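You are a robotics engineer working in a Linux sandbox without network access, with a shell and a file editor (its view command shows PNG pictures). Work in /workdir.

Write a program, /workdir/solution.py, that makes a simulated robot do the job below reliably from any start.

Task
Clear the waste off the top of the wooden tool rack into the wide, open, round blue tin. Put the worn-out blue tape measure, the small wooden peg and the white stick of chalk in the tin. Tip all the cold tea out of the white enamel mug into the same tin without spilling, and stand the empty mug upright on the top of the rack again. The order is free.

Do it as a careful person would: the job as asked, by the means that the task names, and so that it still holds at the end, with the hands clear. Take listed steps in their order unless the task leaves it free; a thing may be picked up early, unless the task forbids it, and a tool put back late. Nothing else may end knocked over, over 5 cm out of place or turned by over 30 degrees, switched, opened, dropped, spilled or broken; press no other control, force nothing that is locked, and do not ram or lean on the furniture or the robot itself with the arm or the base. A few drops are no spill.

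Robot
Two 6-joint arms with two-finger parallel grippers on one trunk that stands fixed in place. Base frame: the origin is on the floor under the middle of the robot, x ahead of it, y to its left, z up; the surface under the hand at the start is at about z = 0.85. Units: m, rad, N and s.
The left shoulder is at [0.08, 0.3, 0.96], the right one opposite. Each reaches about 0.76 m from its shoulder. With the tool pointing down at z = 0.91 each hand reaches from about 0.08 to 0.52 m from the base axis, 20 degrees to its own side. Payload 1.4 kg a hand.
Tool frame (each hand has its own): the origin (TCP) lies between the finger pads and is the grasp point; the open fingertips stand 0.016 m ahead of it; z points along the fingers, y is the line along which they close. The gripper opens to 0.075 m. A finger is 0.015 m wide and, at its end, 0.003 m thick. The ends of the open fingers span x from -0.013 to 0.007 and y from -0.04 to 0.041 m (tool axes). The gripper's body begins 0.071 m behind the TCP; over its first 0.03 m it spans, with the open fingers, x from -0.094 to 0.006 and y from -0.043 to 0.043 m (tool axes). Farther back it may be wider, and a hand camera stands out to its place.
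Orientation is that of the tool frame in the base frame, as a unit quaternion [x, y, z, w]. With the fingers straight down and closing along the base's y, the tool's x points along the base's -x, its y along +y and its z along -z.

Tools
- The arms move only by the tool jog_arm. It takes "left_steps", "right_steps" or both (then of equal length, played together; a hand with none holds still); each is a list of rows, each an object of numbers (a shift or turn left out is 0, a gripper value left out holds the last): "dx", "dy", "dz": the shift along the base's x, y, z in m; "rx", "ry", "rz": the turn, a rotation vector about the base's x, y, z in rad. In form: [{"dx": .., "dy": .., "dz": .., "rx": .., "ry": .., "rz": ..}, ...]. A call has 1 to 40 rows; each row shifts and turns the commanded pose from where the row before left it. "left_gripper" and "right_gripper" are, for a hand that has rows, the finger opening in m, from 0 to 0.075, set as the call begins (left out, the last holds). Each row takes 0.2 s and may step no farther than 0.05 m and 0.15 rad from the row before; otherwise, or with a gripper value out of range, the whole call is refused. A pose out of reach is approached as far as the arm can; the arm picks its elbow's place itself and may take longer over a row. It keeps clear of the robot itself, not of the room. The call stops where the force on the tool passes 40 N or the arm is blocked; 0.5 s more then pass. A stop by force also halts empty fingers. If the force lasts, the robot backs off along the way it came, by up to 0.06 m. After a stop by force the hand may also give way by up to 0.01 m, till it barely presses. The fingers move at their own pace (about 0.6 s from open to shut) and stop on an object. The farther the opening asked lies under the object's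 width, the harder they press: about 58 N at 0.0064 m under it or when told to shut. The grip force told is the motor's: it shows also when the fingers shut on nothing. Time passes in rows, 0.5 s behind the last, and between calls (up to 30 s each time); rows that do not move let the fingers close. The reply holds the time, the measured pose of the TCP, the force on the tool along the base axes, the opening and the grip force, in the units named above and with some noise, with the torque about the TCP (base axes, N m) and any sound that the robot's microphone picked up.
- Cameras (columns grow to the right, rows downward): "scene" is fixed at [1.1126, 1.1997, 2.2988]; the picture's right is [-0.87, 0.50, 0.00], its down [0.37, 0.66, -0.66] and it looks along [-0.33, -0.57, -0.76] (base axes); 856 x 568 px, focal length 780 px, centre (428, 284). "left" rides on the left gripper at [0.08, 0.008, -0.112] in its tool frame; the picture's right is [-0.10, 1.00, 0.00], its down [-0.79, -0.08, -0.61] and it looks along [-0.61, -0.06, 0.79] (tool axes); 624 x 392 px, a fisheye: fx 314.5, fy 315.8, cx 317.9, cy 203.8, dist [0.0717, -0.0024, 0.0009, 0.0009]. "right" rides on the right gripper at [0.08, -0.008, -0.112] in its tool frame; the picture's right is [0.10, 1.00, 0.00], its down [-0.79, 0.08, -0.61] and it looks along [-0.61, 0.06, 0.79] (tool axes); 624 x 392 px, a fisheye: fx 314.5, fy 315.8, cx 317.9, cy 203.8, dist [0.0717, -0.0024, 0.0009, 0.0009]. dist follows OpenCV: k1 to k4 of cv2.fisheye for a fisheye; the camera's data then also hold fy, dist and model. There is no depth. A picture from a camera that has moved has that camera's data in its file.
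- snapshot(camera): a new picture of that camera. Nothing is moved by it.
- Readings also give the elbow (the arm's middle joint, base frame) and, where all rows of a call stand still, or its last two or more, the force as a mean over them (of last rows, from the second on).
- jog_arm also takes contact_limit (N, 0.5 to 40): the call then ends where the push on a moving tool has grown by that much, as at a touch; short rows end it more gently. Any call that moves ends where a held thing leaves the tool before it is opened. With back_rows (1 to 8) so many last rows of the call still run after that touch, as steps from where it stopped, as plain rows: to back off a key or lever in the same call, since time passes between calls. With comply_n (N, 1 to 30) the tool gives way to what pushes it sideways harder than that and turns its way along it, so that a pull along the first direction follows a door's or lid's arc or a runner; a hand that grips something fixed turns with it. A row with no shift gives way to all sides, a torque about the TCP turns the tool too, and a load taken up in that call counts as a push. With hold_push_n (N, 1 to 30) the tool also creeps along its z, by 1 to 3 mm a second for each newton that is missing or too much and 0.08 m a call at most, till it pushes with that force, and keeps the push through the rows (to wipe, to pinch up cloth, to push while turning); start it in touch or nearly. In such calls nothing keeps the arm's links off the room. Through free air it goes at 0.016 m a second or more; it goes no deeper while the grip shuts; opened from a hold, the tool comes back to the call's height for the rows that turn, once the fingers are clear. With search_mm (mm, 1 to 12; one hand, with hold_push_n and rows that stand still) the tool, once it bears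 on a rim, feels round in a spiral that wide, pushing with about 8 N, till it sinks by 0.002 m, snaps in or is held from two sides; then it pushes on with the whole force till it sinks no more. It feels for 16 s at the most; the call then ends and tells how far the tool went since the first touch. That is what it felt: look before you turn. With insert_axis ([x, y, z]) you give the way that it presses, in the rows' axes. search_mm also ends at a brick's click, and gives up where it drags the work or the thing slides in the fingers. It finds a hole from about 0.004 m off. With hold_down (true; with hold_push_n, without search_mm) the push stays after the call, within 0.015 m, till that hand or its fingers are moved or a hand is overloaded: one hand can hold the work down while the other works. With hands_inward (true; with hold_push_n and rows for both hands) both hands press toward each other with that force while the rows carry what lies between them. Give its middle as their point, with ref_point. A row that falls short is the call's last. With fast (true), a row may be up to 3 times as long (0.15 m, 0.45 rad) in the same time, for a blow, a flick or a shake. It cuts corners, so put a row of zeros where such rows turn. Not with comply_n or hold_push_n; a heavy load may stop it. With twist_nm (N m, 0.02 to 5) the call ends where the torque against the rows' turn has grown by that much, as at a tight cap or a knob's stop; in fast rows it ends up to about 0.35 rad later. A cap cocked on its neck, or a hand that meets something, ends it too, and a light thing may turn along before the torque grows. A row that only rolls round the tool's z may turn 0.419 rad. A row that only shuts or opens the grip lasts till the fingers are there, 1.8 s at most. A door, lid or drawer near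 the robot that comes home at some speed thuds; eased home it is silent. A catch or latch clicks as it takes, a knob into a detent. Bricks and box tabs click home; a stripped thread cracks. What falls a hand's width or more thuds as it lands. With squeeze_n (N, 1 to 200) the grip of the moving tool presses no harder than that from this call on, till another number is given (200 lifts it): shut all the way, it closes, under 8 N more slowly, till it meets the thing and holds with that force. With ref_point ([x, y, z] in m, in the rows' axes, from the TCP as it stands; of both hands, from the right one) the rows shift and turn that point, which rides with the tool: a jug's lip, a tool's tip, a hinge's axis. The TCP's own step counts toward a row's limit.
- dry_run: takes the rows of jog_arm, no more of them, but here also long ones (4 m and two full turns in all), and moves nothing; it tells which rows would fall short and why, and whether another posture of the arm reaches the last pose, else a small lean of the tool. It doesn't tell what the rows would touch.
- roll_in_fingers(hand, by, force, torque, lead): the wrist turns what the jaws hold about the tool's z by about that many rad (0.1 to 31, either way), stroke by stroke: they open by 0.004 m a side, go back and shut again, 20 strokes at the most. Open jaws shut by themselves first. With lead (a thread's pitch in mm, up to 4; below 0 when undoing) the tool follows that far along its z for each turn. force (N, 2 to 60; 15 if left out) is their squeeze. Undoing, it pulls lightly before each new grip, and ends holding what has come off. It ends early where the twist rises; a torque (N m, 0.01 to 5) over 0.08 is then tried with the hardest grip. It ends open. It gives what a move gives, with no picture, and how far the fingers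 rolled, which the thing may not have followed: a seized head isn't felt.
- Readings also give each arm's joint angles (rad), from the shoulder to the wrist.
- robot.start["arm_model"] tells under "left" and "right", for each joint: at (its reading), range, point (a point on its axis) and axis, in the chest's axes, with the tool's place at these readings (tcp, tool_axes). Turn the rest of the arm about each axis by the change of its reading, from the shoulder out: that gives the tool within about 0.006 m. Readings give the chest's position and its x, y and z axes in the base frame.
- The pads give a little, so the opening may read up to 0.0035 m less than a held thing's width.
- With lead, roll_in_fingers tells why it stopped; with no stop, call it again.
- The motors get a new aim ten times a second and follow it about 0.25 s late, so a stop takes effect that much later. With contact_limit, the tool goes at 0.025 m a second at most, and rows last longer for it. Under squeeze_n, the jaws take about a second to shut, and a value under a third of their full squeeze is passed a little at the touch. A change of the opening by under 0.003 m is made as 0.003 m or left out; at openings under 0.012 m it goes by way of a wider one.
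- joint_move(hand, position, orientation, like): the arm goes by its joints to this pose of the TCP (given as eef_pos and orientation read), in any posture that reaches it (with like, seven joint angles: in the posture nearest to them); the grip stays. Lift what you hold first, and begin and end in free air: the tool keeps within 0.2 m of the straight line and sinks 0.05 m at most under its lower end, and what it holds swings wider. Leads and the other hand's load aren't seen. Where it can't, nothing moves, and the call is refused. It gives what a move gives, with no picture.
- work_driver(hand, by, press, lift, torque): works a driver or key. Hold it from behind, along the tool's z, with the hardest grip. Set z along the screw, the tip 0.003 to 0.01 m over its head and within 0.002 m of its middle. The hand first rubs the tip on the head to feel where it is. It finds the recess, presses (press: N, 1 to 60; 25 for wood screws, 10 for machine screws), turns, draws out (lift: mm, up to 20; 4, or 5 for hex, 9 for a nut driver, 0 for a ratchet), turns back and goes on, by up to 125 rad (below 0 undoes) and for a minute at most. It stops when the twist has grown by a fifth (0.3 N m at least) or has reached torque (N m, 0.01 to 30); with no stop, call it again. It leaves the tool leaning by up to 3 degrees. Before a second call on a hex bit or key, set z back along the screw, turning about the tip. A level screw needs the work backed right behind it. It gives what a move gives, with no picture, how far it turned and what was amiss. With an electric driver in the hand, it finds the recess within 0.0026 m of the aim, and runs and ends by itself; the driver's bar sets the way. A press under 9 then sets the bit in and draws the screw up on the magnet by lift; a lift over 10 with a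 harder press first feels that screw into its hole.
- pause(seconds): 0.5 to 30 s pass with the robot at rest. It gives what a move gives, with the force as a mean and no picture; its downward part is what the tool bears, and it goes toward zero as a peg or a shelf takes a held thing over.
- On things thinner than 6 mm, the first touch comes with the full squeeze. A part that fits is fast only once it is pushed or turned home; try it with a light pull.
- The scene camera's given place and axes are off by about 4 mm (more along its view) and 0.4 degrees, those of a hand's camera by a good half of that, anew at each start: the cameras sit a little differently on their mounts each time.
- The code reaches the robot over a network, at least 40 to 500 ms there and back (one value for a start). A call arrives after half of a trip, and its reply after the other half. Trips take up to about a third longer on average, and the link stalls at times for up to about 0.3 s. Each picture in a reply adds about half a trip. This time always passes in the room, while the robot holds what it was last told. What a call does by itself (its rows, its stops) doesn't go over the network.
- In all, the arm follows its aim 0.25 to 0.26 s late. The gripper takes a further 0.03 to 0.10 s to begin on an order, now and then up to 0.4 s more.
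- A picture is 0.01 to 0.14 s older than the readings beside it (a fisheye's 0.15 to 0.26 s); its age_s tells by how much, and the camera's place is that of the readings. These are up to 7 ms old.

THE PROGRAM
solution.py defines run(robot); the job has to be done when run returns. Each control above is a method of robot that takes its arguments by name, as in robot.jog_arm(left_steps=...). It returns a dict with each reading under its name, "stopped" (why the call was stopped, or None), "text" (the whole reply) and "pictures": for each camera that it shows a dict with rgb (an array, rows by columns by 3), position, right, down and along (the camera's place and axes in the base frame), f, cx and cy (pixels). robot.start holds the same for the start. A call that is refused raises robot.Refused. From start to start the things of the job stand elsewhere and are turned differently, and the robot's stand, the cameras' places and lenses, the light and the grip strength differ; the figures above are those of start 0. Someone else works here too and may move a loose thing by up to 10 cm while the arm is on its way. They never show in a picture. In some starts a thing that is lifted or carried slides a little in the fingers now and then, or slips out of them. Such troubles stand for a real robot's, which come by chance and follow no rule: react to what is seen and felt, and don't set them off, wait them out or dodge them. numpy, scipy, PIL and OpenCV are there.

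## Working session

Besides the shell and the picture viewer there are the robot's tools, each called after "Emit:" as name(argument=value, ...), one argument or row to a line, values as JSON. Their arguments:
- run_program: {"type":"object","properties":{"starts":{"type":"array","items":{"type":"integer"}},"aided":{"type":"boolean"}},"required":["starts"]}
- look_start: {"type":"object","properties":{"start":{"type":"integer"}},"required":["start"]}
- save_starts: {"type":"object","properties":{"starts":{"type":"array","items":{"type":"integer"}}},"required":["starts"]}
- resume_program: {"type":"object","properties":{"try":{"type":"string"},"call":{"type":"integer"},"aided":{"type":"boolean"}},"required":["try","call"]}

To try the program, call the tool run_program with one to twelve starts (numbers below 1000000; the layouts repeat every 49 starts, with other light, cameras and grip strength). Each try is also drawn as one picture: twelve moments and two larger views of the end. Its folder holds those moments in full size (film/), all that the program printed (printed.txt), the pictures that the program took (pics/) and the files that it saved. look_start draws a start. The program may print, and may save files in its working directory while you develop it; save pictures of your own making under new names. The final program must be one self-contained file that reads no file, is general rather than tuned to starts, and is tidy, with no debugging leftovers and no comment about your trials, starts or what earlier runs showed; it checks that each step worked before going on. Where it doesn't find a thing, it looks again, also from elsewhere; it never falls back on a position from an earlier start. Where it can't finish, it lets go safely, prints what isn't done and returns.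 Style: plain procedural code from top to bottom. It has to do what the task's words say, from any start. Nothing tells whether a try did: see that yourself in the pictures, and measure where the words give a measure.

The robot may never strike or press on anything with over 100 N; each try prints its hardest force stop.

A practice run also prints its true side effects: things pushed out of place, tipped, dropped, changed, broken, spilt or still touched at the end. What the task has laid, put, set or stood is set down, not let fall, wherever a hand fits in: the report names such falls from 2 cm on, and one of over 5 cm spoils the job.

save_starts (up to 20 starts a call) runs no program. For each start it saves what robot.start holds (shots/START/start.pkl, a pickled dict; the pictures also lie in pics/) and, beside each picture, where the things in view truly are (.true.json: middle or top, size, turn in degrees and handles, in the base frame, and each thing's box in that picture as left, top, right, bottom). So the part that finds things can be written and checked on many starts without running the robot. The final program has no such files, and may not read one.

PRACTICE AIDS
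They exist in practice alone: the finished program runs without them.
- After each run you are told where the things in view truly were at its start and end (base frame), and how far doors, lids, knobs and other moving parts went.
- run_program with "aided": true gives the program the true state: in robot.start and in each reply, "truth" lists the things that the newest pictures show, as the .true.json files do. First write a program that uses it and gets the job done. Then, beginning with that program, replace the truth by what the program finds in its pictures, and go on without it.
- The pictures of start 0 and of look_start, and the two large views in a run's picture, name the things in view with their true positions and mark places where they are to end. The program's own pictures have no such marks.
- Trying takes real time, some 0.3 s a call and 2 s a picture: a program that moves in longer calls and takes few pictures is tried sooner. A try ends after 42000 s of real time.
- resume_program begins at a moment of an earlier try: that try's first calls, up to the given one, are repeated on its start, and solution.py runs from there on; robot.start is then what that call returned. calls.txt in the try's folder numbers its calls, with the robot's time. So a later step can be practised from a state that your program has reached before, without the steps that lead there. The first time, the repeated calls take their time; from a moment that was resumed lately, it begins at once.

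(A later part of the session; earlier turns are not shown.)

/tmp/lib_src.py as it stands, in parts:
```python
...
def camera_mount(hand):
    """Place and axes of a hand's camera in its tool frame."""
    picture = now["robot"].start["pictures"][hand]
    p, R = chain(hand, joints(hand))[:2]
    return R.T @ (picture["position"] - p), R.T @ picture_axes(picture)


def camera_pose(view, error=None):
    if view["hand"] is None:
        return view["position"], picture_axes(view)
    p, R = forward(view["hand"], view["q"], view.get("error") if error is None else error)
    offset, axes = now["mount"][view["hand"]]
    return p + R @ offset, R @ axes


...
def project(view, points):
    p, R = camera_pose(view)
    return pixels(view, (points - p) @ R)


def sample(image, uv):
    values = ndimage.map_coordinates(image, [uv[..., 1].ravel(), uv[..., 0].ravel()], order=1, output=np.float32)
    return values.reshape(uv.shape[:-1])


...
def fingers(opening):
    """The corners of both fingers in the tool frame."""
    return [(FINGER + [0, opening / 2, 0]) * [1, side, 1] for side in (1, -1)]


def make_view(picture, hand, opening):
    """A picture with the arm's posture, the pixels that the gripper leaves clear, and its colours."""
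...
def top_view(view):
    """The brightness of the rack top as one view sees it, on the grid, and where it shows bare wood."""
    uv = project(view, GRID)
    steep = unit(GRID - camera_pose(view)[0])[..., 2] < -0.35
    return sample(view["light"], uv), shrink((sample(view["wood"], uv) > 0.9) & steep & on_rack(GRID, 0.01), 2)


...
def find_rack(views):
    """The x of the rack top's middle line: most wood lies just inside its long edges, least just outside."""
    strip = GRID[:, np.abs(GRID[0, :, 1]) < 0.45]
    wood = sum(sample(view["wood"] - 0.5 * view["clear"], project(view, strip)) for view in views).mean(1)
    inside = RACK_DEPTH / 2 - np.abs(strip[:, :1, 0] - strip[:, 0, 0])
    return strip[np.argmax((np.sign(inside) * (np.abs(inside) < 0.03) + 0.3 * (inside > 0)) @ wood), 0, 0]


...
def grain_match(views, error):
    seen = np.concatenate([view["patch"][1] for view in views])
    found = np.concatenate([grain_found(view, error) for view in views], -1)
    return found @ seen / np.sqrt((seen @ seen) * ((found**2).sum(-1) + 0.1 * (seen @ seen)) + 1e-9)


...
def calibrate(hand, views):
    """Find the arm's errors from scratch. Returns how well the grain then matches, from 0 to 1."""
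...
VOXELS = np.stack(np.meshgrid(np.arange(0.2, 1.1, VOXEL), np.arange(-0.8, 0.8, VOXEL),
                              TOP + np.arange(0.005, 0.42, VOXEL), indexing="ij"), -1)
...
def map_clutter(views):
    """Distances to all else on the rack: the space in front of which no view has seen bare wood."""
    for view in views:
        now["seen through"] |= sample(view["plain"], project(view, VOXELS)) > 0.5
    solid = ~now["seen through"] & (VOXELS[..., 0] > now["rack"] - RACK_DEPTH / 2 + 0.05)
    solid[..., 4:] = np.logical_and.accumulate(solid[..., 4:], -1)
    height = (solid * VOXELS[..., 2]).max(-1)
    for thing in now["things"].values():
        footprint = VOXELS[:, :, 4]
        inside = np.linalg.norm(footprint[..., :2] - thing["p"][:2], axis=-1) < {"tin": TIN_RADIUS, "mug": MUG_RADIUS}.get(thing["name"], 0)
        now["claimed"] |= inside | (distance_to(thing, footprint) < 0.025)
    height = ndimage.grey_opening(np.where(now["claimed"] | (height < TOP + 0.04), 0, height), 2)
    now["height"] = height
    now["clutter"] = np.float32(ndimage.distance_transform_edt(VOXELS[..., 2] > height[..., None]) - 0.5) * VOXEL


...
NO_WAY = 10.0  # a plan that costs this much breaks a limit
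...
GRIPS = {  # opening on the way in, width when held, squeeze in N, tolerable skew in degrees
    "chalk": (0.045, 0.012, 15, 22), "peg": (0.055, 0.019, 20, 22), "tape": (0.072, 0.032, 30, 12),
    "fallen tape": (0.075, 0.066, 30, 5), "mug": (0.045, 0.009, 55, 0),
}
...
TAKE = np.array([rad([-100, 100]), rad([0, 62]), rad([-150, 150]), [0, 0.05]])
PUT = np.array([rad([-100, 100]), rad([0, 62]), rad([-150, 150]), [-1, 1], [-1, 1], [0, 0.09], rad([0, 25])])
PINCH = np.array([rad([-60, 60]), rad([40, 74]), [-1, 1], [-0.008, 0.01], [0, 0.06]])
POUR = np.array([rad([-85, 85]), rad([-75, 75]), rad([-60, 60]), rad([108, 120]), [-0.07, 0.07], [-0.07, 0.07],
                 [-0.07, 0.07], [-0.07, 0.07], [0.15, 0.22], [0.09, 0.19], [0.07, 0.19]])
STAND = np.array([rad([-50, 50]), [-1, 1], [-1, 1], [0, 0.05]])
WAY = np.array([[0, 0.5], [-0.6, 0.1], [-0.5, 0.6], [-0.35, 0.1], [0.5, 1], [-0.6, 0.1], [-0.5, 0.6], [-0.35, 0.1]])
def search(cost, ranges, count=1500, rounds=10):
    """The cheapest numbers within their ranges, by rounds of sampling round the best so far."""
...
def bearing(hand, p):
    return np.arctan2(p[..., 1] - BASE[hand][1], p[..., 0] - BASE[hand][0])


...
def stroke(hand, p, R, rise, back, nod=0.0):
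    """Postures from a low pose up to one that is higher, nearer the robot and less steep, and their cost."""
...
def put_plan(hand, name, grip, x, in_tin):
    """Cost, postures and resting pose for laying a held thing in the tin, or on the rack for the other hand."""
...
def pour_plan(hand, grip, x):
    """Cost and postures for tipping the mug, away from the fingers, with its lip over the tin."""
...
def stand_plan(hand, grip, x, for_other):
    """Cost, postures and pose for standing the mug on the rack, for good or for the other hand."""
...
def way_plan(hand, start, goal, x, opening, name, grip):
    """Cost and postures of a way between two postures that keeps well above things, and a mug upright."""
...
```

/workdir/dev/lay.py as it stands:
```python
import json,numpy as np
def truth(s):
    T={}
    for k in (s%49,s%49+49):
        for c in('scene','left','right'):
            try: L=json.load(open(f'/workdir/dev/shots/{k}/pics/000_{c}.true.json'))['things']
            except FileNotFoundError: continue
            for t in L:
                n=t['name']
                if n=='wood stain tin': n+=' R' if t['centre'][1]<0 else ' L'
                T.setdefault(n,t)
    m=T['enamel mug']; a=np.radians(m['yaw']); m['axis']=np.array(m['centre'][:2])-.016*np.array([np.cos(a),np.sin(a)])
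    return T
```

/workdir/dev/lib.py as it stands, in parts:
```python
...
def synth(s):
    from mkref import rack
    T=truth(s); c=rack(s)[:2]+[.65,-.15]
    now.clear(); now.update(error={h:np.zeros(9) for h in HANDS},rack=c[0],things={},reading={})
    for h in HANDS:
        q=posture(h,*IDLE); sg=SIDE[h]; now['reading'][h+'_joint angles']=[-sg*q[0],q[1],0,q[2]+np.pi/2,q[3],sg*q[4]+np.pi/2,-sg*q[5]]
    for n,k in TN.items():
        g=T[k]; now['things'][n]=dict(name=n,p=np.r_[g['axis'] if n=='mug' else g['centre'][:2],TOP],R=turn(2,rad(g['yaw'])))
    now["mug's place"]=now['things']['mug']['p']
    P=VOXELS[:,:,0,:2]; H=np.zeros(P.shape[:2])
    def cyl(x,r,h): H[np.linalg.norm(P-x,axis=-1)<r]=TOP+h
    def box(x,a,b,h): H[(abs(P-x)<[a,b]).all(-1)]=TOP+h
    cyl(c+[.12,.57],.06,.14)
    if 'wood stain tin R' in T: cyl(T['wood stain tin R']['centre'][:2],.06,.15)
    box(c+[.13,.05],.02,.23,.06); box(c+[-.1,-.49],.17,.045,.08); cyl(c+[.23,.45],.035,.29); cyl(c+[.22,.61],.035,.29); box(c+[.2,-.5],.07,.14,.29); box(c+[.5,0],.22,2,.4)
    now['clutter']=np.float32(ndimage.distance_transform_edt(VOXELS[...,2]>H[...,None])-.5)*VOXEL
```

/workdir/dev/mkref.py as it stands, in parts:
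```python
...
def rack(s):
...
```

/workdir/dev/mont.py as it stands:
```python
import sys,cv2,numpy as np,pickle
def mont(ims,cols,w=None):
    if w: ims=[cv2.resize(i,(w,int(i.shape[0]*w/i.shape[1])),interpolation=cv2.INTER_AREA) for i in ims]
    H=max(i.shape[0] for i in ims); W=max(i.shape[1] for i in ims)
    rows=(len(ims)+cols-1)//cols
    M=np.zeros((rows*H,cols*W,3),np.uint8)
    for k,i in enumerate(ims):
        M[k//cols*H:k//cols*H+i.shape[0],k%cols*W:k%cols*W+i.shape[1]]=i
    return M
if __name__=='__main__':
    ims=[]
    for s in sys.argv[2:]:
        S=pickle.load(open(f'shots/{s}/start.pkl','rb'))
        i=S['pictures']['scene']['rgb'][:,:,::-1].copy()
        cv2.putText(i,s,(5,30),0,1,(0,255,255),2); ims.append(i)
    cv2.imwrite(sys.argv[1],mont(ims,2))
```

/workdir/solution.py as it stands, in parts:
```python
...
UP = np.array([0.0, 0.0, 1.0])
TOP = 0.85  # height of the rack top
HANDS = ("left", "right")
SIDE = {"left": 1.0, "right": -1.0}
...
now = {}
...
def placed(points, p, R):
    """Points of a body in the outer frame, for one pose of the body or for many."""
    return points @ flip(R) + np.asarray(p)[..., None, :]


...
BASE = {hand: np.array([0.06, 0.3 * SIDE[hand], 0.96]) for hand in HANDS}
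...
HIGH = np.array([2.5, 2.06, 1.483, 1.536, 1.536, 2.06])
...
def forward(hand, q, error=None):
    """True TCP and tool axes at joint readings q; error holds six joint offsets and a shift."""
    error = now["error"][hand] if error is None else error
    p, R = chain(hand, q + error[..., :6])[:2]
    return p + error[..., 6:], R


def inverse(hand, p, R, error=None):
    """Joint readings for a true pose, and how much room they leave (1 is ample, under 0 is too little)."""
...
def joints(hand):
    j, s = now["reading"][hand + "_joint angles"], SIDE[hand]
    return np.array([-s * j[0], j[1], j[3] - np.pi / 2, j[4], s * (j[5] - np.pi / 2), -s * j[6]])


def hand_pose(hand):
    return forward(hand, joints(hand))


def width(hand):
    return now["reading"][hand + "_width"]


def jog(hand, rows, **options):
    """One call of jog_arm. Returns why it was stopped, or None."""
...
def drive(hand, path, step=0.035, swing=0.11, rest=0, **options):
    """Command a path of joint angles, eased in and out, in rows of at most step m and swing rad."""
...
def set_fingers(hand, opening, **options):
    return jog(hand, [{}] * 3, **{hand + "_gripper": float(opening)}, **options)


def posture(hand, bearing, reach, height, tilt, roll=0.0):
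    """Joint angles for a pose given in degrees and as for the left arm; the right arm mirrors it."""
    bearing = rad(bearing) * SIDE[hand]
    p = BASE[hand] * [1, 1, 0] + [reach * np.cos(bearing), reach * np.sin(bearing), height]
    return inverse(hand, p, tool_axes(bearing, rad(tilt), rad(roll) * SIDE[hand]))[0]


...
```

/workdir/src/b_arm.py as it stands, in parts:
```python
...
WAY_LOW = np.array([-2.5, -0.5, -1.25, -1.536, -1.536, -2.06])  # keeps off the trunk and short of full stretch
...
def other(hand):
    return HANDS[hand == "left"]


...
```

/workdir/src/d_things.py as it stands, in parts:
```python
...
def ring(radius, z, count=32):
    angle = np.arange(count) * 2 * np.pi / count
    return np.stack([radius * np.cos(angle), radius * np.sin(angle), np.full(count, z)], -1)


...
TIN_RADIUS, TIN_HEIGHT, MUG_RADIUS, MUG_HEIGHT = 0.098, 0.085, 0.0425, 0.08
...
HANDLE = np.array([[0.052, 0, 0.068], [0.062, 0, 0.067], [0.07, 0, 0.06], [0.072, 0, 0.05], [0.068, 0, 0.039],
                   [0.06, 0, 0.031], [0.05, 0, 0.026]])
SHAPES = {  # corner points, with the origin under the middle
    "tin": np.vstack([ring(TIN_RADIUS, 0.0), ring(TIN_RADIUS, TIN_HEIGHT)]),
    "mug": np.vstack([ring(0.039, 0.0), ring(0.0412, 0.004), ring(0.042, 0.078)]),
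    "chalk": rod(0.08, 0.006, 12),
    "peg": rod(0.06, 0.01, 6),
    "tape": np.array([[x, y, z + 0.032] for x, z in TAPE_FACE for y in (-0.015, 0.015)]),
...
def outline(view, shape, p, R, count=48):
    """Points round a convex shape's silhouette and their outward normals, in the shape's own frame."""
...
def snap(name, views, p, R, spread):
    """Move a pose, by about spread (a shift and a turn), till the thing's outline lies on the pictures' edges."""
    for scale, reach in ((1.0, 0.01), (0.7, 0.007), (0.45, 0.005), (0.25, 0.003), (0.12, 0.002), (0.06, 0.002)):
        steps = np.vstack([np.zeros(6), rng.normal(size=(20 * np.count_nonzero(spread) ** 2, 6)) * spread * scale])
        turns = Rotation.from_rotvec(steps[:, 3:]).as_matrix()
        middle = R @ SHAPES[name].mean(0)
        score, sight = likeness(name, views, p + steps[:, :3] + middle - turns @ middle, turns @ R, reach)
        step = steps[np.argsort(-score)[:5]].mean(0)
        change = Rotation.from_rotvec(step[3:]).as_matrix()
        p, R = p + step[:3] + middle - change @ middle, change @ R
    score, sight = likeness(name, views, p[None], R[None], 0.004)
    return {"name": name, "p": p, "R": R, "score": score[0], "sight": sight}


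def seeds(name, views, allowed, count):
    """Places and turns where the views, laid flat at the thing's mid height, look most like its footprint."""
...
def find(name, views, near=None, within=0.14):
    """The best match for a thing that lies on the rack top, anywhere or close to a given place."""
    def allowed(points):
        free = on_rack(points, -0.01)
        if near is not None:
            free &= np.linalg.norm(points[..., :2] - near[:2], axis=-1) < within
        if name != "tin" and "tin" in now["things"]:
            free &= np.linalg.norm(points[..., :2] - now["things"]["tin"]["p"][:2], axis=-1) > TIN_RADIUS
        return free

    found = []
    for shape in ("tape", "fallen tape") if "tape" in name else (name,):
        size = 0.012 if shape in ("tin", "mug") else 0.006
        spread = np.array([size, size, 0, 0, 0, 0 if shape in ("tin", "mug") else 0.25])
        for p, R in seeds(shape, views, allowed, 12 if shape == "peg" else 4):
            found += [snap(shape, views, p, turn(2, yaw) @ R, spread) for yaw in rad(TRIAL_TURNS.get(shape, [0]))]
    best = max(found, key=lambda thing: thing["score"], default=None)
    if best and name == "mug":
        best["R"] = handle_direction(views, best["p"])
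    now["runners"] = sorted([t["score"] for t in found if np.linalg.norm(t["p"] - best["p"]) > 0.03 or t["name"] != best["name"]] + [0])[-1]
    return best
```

```bash
cd /workdir; cat > src/g_moves.py <<'E'


# ---------------------------------------------------------------- moving

def bounded(q):
    return np.clip(q, WAY_LOW + 0.01, HIGH - 0.02)


def lowered(hand, q, depth):
    p, R = forward(hand, q)
    return inverse(hand, p - depth * UP, R)[0]


def holding(hand):
    """Whether the thing that the hand took is still between its fingers."""
    name = now["held"][hand]
    return name is not None and width(hand) > 0.3 * GRIPS[name][1]


def reach(hand, path, tolerance=0.006, **options):
    """Drive a path, making up for the arm's sag, and trim the miss at its end. True if all went well."""
    why = drive(hand, bounded(path + now["sag"][hand]), **options)
    for _ in range(2):
        if why or np.linalg.norm(forward(hand, path[-1])[0] - hand_pose(hand)[0]) < tolerance:
            break
        now["sag"][hand] = np.clip(now["sag"][hand] + 0.8 * (path[-1] - joints(hand)), -0.08, 0.08)
        why = drive(hand, [bounded(path[-1] + now["sag"][hand])], **options)
    log("reach", hand, why, "miss", (hand_pose(hand)[0] - forward(hand, path[-1])[0]) * 1e3, "sag", now["sag"][hand] * 1e3, "w %.4f" % width(hand))  # DEV
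    return not why and (now["held"][hand] is None or holding(hand))


def land(hand, path, press):
    """Come down a path till fingers or load bear lightly on what lies under them."""
    if not reach(hand, path[:-1], step=0.02):
        return False
    now["sag"][hand] = np.zeros(6)
    aim, depth = forward(hand, path[-1])[0][2] - press, press
    for _ in range(3):
        before = hand_pose(hand)[0][2]
        if drive(hand, [bounded(lowered(hand, path[-1], depth))], step=0.008):
            return False
        short = hand_pose(hand)[0][2] - aim
        log("land", hand, "miss", (hand_pose(hand)[0] - forward(hand, path[-1])[0]) * 1e3, "depth %.4f" % depth, now["reading"][hand + "_force"])  # DEV
        if short < 0.002 or before - hand_pose(hand)[0][2] < 0.001:
            break
        depth += min(short + 0.001, 0.006)
    return True


def travel(hand, goal, opening=None, grip=None, **options):
    """Go to a posture by a free way, empty with this opening or with a thing in this grip."""
    name = now["held"][hand]
    start, span = joints(hand), width(hand) if opening is None else max(opening, width(hand))
    x, cost = search(lambda x: way_plan(hand, start, goal, x, span, name, grip)[0], WAY, 300, 6)
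    log("travel", hand, "cost %.1f" % cost)  # DEV
    if cost >= NO_WAY + 2:
        return False
    if opening is not None:
        options[hand + "_gripper"] = opening
        now["sag"][hand] = np.zeros(6)
    pace = {"step": 0.02, "swing": 0.07} if name == "mug" else {}
    return reach(hand, way_plan(hand, start, goal, x, span, name, grip)[1][0], 0.01 if name else 0.03, rest=2, **pace, **options)


def rise(hand, height):
    """Straight up, and a little back so as to stay within reach."""
    p, R = hand_pose(hand)
    q = stroke(hand, p[None], R[None], height, np.array([0.3 * height]), 1.5 * height * (now["held"][hand] != "mug"))[0][0]
    return reach(hand, q[1:], 0.03)


def stand_by(hand):
    """Take an empty hand aside, to where its camera overlooks the rack."""
    goal = posture(hand, *ASIDE)
    if np.abs(joints(hand) - goal).max() > 0.1 and not travel(hand, goal, 0.075):
        rise(hand, 0.08)
        travel(hand, goal, 0.075)


def let_go(hand, opening):
    """Stop pressing, then open."""
    drive(hand, [bounded(joints(hand))])
    now["held"][hand] = None
    set_fingers(hand, opening)


def grasp(hand, name):
    """Shut the fingers. True if something of the right width is between them."""
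    _, held, squeeze, _ = GRIPS[name]
    set_fingers(hand, 0.0, squeeze_n=squeeze)
    jog(hand, [{}] * 2)
    log("grasp", hand, name, "w %.4f" % width(hand), now["reading"][hand + "_gripper_force"], now["reading"]["stopped"])  # DEV
    now["held"][hand] = name
    return max(held - 0.012, 0.4 * held) < width(hand) < held + 0.012
E
cat > src/h_looks.py <<'E'


# ---------------------------------------------------------------- looking

ASIDE = (30, 0.23, 1.05, 18, 0, -35)
SURVEY = [(15, 0.27, 1.05, 12), (-45, 0.33, 1.06, 18), (-28, 0.5, 1.06, 30, -70), (-12, 0.38, 1.07, 24), (-3, 0.48, 1.06, 30, 70)]
THINGS = ("tin", "mug", "chalk", "peg", "tape")
SURE = 0.42  # a match that scores this much is the thing


def snapshot(camera):
    picture = now["robot"].snapshot(camera=camera)["pictures"][camera]
    view = make_view(picture, None, 0.0) if camera == "scene" else make_view(picture, camera, width(camera))
    keep(view)  # DEV
    return view


def survey(hand):
    """Pictures from a round of high postures."""
    views = []
    for pose in SURVEY:
        drive(hand, [posture(hand, *pose)], rest=2, **{hand + "_gripper": 0.0})
        views.append(snapshot(hand))
    drive(hand, [posture(hand, *ASIDE)], **{hand + "_gripper": 0.075})
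    return views


def get_bearings():
    """Look the rack over, calibrate both arms, and find the things and all that is in the way."""
    for hand in HANDS:
        p, R = hand_pose(hand)
        drive(hand, [inverse(hand, p + z * UP, R)[0] for z in (0.04, 0.08, 0.11)] + [posture(hand, *ASIDE)])
    views = {hand: survey(hand) for hand in HANDS}
    scene = snapshot("scene")
    now["rack"] = find_rack([scene])
    now["reference"] = top_view(scene)
    for hand in HANDS:
        if not any(calibrate(hand, views[hand]) > 0.45 for _ in range(3)):
            views[hand] = survey(hand)
            if not any(calibrate(hand, views[hand]) > 0.3 for _ in range(3)):
                return False
        log("calibrated", hand, np.mean([grain_match([v], v["error"]) for v in views[hand]]), np.degrees(now["error"][hand][:6]), now["error"][hand][6:] * 1e3)  # DEV
    views = views["left"] + views["right"] + [scene]
    now["rack"] = find_rack(views)
    for name in THINGS:
        update(name, views)
    map_clutter(views)
    return True


def update(name, views, near=None):
    """Look for a thing in fresh views and note where it is. True if they show it."""
    thing = find(name, views, near)
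    log("update", name, len(views), thing and (thing["name"], thing["p"] * 1e3, "yaw %.0f score %.2f/%.2f sight %.2f" % (np.degrees(np.arctan2(thing["R"][1, 0], thing["R"][0, 0])), thing["score"], now["runners"], thing["sight"])), vs_truth(name, thing))  # DEV
    if thing is None or thing["score"] < SURE:
        return False
    now["things"][name] = thing
    return True


def has_moved(old, new):
    turned = abs(old["R"][:, 0] @ new["R"][:, 1]) > 0.2 and new["name"] != "mug"
    return np.linalg.norm(old["p"] - new["p"]) > 0.012 or turned or old["name"] != new["name"]


def look_at(hand, p, way):
    """A picture of a place from one of three sides, or nothing if the hand can't get there."""
    side, back, roll = ((-10, 0.07, -70), (13, 0.07, 70), (0, 0.14, 0))[way]
    out = np.clip(np.linalg.norm((p - BASE[hand])[:2]) - back, 0.24, 0.54 if roll else 0.5)
    goal = posture(hand, np.degrees(bearing(hand, p)) * SIDE[hand] + side, out, 1.05, 12 + 80 * (out - 0.26), roll)
    stand_by(other(hand))
    return [snapshot(hand)] if travel(hand, bounded(goal), 0.075) else []


def nearer_hand(p):
    return min(HANDS, key=lambda hand: np.linalg.norm(p - BASE[hand]))


def locate(name, near=None):
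    """Find a thing anew: from close by where it was last, else from all over the rack."""
    if near is not None:
        views = []
        for way in range(3):
            views += look_at(nearer_hand(near), near, way)
            if len(views) > 1 and update(name, views, near):
                return True
    for hand in HANDS:
        stand_by(hand)
    views = survey("left") + survey("right") + [snapshot("scene")]
    for each in THINGS:
        if each != name and each not in now["done"]:
            update(each, views)
    return update(name, views)


def glance(hand):
    """Check from where the cameras are that nothing has been moved. True if the tin is where it was."""
    views = [snapshot(camera) for camera in ("scene",) + HANDS]
    tin = now["things"]["tin"]
    for name, old in list(now["things"].items()):
        if name in ("tin", "mug", "tape") and name not in now["done"] and name not in (now["held"][hand] or ""):
            if update(name, views, old["p"]) and name != "tin" and not has_moved(old, now["things"][name]):
                now["things"][name] = old
    for name in now["done"] - {"mug"}:
        now["things"][name]["p"] = now["things"][name]["p"] + now["things"]["tin"]["p"] - tin["p"]
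    return not has_moved(tin, now["things"]["tin"])


def mug_in_hand(hand, grip):
    """The mug's pose in the fingers, as the hand's own camera sees it."""
    view = snapshot(hand)
    p, R = forward(hand, view["q"])
    mug = snap("mug", [view], p + R @ grip[0], R @ grip[1], np.array([0.005, 0.005, 0.005, 0.09, 0.09, 0]))
    log("in hand", "score %.2f" % mug["score"], "rim shift", (R.T @ (mug["p"] + mug["R"][:, 2] * .08 - p) - grip[0] - grip[1][:, 2] * .08) * 1e3, "turn", np.degrees(Rotation.from_matrix(R.T @ mug["R"] @ grip[1].T).as_rotvec()), "up", mug["R"][:, 2] * 57)  # DEV
    show(view, [mug])  # DEV
    return (R.T @ (mug["p"] - p), R.T @ mug["R"]) if mug["score"] > 0.3 else grip


def tea_left(views):
    """Whether the part of the mug's floor that the views show is mostly covered with tea."""
    floor = np.vstack([ring(radius, 0.006, 24) for radius in (0.01, 0.02, 0.03)])
    mug, tea, seen = now["things"]["mug"]["p"], 0.0, 0.0
    for view in views:
        lines = camera_pose(view)[0] - mug - floor
        at_rim = floor + lines * (MUG_HEIGHT - 0.006) / lines[:, 2:]
        uv = project(view, mug + floor)
        clear = sample(view["clear"], uv) * (np.linalg.norm(at_rim[:, :2], axis=1) < MUG_RADIUS - 0.008)
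        tea, seen = tea + clear @ (1 - sample(view["cool"], uv)), seen + clear.sum()
    log("tea", tea, seen)  # DEV
    return tea > 0.4 * seen + 1
E
cat > src/i_job.py <<'E'


# ---------------------------------------------------------------- the job

def whole_plan(hand, name, direct):
    """The cheapest way to take a thing and, with that grip, to empty it into the tin or pass it on."""
    thing = now["things"][name]
    if name == "mug":
        first, ranges = pinch_plan, (PINCH, POUR if direct else STAND)
    else:
        first, ranges = take_plan, (TAKE, PUT)

    def cost(x):
        effort, _, grip = first(hand, thing, x)
        x = x[:, len(ranges[0]):]
        if name != "mug":
            return effort + put_plan(hand, thing["name"], grip, x, direct)[0]
        return effort + (pour_plan(hand, grip, x) if direct else stand_plan(hand, grip, x, True))[0]

    x, least = search(cost, np.vstack(ranges))
    log("plan", hand, name, direct, "cost %.1f" % least, np.round(x[0], 3).tolist())  # DEV
    return {"cost": least + (0 if direct else 3), "hand": hand, "direct": direct, "take": lambda thing: first(hand, thing, x)}


def choose_plan(name):
    hand = nearer_hand(now["things"][name]["p"])
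    plans = [whole_plan(hand, name, True)]
    if plans[0]["cost"] > 2.5:
        plans.append(whole_plan(other(hand), name, True))
        if nearer_hand(now["things"]["tin"]["p"]) != hand:
            plans.append(whole_plan(hand, name, False))
    return min(plans, key=lambda plan: plan["cost"])


def pick_up(name):
    """Take a thing off the rack. Returns the plan and the grip, or None."""
    for _ in range(4):
        thing, plan = now["things"][name], choose_plan(name)
        hand, opening = plan["hand"], GRIPS[thing["name"]][0]
        stand_by(other(hand))
        if plan["cost"] >= NO_WAY + 3 or not travel(hand, plan["take"](thing)[1][0, -1], opening):
            return None
        view = snapshot(hand)
        seen = update(name, [view], thing["p"])
        show(view, [now["things"][name]])  # DEV
        if not seen or has_moved(thing, now["things"][name]):
            if not locate(name, now["things"][name]["p"]):
                return None
            continue
        now["things"][name]["R"] = thing["R"] if name == "mug" else now["things"][name]["R"]
        _, path, grip = plan["take"](now["things"][name])
        down = path[0, ::-1]
        there = reach(hand, down, 0.003, step=0.015) if name in ("mug", "tape") and thing["name"] == name else land(hand, down, 0.002)
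        if there and grasp(hand, thing["name"]):
            if reach(hand, path[0, 1:], 0.01, step=0.012, rest=2):
                return plan, (grip[0][0], grip[1][0])
            if holding(hand):
                land(hand, down, 0.003)
        let_go(hand, opening)
        rise(hand, 0.07)
        return None
    return None


def approach(hand, grip, plan, ranges, end):
    """Carry a thing to one end of a plan's path; plan again if the tin has been moved meanwhile."""
    for _ in range(3):
        x, cost = search(lambda x: plan(x)[0], ranges)
        log("approach", hand, "cost %.1f" % cost, np.round(x[0], 3).tolist())  # DEV
        if cost >= NO_WAY or not travel(hand, plan(x)[1][0, end], grip=grip):
            return None
        if glance(hand):
            return plan(x)
    return None


def set_down(hand, name, grip, plan, ranges):
    """Set a held thing down by a plan and draw the hand away. True if it was held until it was down."""
    shape = now["held"][hand]
    found = approach(hand, grip, plan, ranges, -1)
    if found is None:
        return False
    _, path, (p, R) = found
    if not land(hand, path[0, ::-1], 0.004) or not holding(hand):
        if holding(hand):
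            reach(hand, path[0, 2:], 0.03)
        return False
    let_go(hand, GRIPS["mug"][0] if name == "mug" else min(GRIPS[shape][1] + 0.018, 0.075))
    now["things"][name] = {"name": shape, "p": p[0], "R": R[0]}
    reach(hand, path[0, 1:], 0.03, step=0.02)
    return True


def put_back(hand, name, grip, for_other):
    """Set a held thing on the rack top. True if that worked."""
    if name == "mug":
        grip = mug_in_hand(hand, grip)
        return set_down(hand, name, grip, lambda x: stand_plan(hand, grip, x, for_other), STAND)
    return set_down(hand, name, grip, lambda x: put_plan(hand, now["held"][hand], grip, x, False), PUT)


def pour(hand, grip):
    """Tip the mug slowly over the tin, let it drain and right it again. True if it went all the way."""
    found = approach(hand, grip, lambda x: pour_plan(hand, grip, x), POUR, 0)
    if found is None:
        return False
    path, reached = found[1][0], 0
    while reached < len(path) - 1 and reach(hand, path[reached + 1:reached + 2], 0.012, step=0.012, swing=0.04):
        reached += 1
        keep(make_view(now["robot"].snapshot(camera="scene")["pictures"]["scene"], None, 0)) if reached in (3, 6) else None  # DEV
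    if holding(hand):
        now["reading"] = now["robot"].pause(seconds=4.0)
        reach(hand, path[reached::-1], 0.015, step=0.02, swing=0.08, rest=2)
    return reached == len(path) - 1


def deal_with(name):
    """One try at getting a thing, or the mug's tea, into the tin. True if it is there afterwards."""
    taken = pick_up(name)
    if taken is None:
        return False
    (plan, grip), done = taken, False
    hand = plan["hand"]
    if plan["direct"] and name == "mug":
        grip = mug_in_hand(hand, grip)
        done = pour(hand, grip)
    elif plan["direct"]:
        done = set_down(hand, name, grip, lambda x: put_plan(hand, now["held"][hand], grip, x, True), PUT)
    for for_other in (not plan["direct"], False, False):
        if holding(hand):
            put_back(hand, name, grip, for_other)
    if now["held"][hand]:
        give_up(hand)
        now["things"][name]["p"] = hand_pose(hand)[0] * [1, 1, 0] + TOP * UP
        return False
    if done and name == "mug":
        place = now["things"]["mug"]["p"]
        views = look_at(hand, place, 0) + look_at(hand, place, 1)
        done = update("mug", views, place) and not tea_left(views)
    return done


def give_up(hand):
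    """Free a hand that has lost its thing, or that has found no way to go on with it."""
    if holding(hand):
        drive(hand, [bounded(lowered(hand, joints(hand), z)) for z in np.arange(0.01, hand_pose(hand)[0][2] - TOP, 0.01)], contact_limit=8)
    let_go(hand, 0.05)
    rise(hand, 0.06)


def run(robot):
    now.clear()
    now.update(robot=robot, reading=robot.start, things={}, done=set(), held=dict.fromkeys(HANDS))
    now.update({"error": {hand: np.zeros(9) for hand in HANDS}, "sag": {hand: np.zeros(6) for hand in HANDS},
                "command": {hand: joints(hand) for hand in HANDS}, "mount": {hand: camera_mount(hand) for hand in HANDS},
                "seen through": np.zeros(VOXELS.shape[:3], bool), "claimed": np.zeros(VOXELS.shape[:2], bool)})
    jobs = {"chalk": "the chalk is not in the tin", "peg": "the peg is not in the tin",
            "mug": "the mug is not emptied and stood back", "tape": "the tape measure is not in the tin"}
    try:
        if get_bearings() and ("tin" in now["things"] or locate("tin")):
            for lap in range(2):
                for name in jobs:
                    for attempt in range(3):
                        known = now["things"].get(name)
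                        if name in now["done"] or ((lap or attempt or not known) and not locate(name, known and known["p"])):
                            break
                        now.setdefault("mug's place", now["things"][name]["p"]) if name == "mug" else None
                        if deal_with(name):
                            now["done"].add(name)
                        log("=====", name, name in now["done"], now["reading"]["time_s"])  # DEV
            for hand in HANDS:
                stand_by(hand)
    except robot.Refused as refusal:
        print("A call was refused:", refusal)
        for hand in HANDS:
            if now["held"][hand]:
                give_up(hand)
    finally:  # DEV
        finish()  # DEV
    for name, text in jobs.items():
        if name not in now["done"]:
            print("Not done:", text)
E
cat > src/z_dev.py <<'E'


import pickle, time
np.set_printoptions(precision=1, suppress=True, linewidth=250)
KEPT = []
def log(*a):
    with open("log.txt", "a") as f: print("%.0f" % now["reading"]["time_s"], *a, file=f)
def keep(view):
    KEPT.append({k: v for k, v in view.items() if k in ("rgb", "position", "right", "down", "along", "f", "fy", "cx", "cy", "dist", "hand")})
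    KEPT[-1]["opening"] = width(view["hand"]) if view["hand"] else 0.0
    KEPT[-1]["things"] = {k: dict(v) for k, v in now["things"].items()}
    log("picture", len(KEPT) - 1, view["hand"])
def vs_truth(name, thing):
    return ""
def show(view, things):
    im = view["rgb"][..., ::-1].copy()
    for t in things:
        pts = outline(view, SHAPES[t["name"]], t["p"], t["R"])[0]
        if t["name"] == "mug": pts = np.vstack([pts, HANDLE, ring(MUG_RADIUS, MUG_HEIGHT - .001, 40)])
        for u in project(view, placed(pts, t["p"], t["R"])):
            if np.abs(u).max() < 2000: cv2.circle(im, (int(u[0] + .5), int(u[1] + .5)), 1, (0, 255, 0), -1)
    cv2.imwrite("show_%03d.jpg" % (len(KEPT) - 1), im[::-1, ::-1])
def finish():
    log("cpu", time.process_time())
    pickle.dump(dict(views=KEPT, error=now["error"], mount=now["mount"], rack=now.get("rack"), height=now.get("height")), open("kept.pkl", "wb"))
E
python - <<'E'
s=open('/workdir/src/d_things.py').read()
s=s.replace('''        for p, R in seeds(shape, views, allowed, 12 if shape == "peg" else 4):
''','''        old = now["things"].get(name)
        if near is not None and old and old["name"] == shape:
            found.append(snap(shape, views, old["p"], old["R"], spread / 2))
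        for p, R in seeds(shape, views, allowed, (12 if shape == "peg" else 4) // (1 if near is None else 2)):
''')
s=s.replace('''+ [0])[-1]
''','''+ [0])[-1]  # DEV
''')
open('/workdir/src/d_things.py','w').write(s)
E
cat > build.sh <<'E'
#!/bin/bash
cd /workdir
if [ "$1" = final ]; then cat src/[a-y]_*.py | grep -v '# DEV' > solution.py; else cat src/*.py > solution.py; fi
python -m py_compile solution.py && wc -l solution.py
E
chmod +x build.sh; ./build.sh; echo "log=keep=show=vs_truth=lambda *a: None" >> dev/lib.py
```

```text
1223 solution.py
```

Emit:
run_program(
  starts=[1],
)

```text
start 1: the program ran to its end; ended at 309 s after 141 calls; force stops 0; side effects: none; picture: runs/010_start1/film.png
truly, at the start (base frame, m): tape measure middle [0.582, -0.212, 0.883], turned 121.0 degrees; biscuit tin middle [0.581, -0.012, 0.892], turned 76.0 degrees; chalk stick middle [0.475, 0.173, 0.856], turned -34.0 degrees; beech peg middle [0.461, 0.412, 0.859], turned 83.0 degrees; enamel mug middle [0.654, 0.237, 0.89], turned 120.0 degrees; tool rack top top [0.65, -0.15, 0.85], turned -90.0 degrees; wood stain tin middle [0.62, -0.355, 0.912], turned -90.0 degrees; crane pendant in button middle [0.464, -0.64, 0.909], slid to -0.0 (shut 0.0, open 0.004); crane pendant out button middle [0.516, -0.64, 0.909], slid to -0.0 (shut 0.0, open 0.004); crane pendant middle [0.55, -0.64, 0.875], turned -90.0 degrees; crane pendant down button middle [0.568, -0.64, 0.909], slid to -0.0 (shut 0.0, open 0.004); wood stain tin middle [0.77, 0.42, 0.912], turned -60.0 degrees; crane pendant up button middle [0.62, -0.64, 0.909], slid to -0.0 (shut 0.0, open 0.004); spirit level middle [0.78, -0.1, 0.876], turned 88.0 degrees; crane pendant stop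 switch middle [0.682, -0.64, 0.915], turned to 0.0 degrees (shut 0.0, open 90.0)
truly, at the end (base frame, m): tape measure middle [0.567, -0.007, 0.897], turned -118.0 degrees; biscuit tin middle [0.581, -0.012, 0.892], turned 76.0 degrees; chalk stick middle [0.605, 0.054, 0.86], turned -33.0 degrees; beech peg middle [0.55, -0.037, 0.863], turned -19.0 degrees; enamel mug middle [0.655, 0.238, 0.89], turned 127.0 degrees; tool rack top top [0.65, -0.15, 0.85], turned -90.0 degrees; crane pendant in button middle [0.464, -0.64, 0.909], slid to -0.0 (shut 0.0, open 0.004); crane pendant out button middle [0.516, -0.64, 0.909], slid to -0.0 (shut 0.0, open 0.004); wood stain tin middle [0.62, -0.355, 0.912], turned -90.0 degrees; crane pendant down button middle [0.568, -0.64, 0.909], slid to -0.0 (shut 0.0, open 0.004); crane pendant middle [0.55, -0.64, 0.875], turned -90.0 degrees; crane pendant up button middle [0.62, -0.64, 0.909], slid to -0.0 (shut 0.0, open 0.004)
truly, parts that move: crane pendant in button slides from 0 (shut) to 4 (open) mm: -0 at the start, -0 to -0 on the way, -0 at the end; crane pendant out button slides from 0 (shut) to 4 (open) mm: -0 at the start, -0 to -0 on the way, -0 at the end; crane pendant down button slides from 0 (shut) to 4 (open) mm: -0 at the start, -0 to -0 on the way, -0 at the end; crane pendant up button slides from 0 (shut) to 4 (open) mm: -0 at the start, -0 to -0 on the way, -0 at the end; crane pendant stop switch turns from 0 (shut) to 90 (open) degrees: 0 at the start, 0 to 0 on the way, 0 at the end
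```

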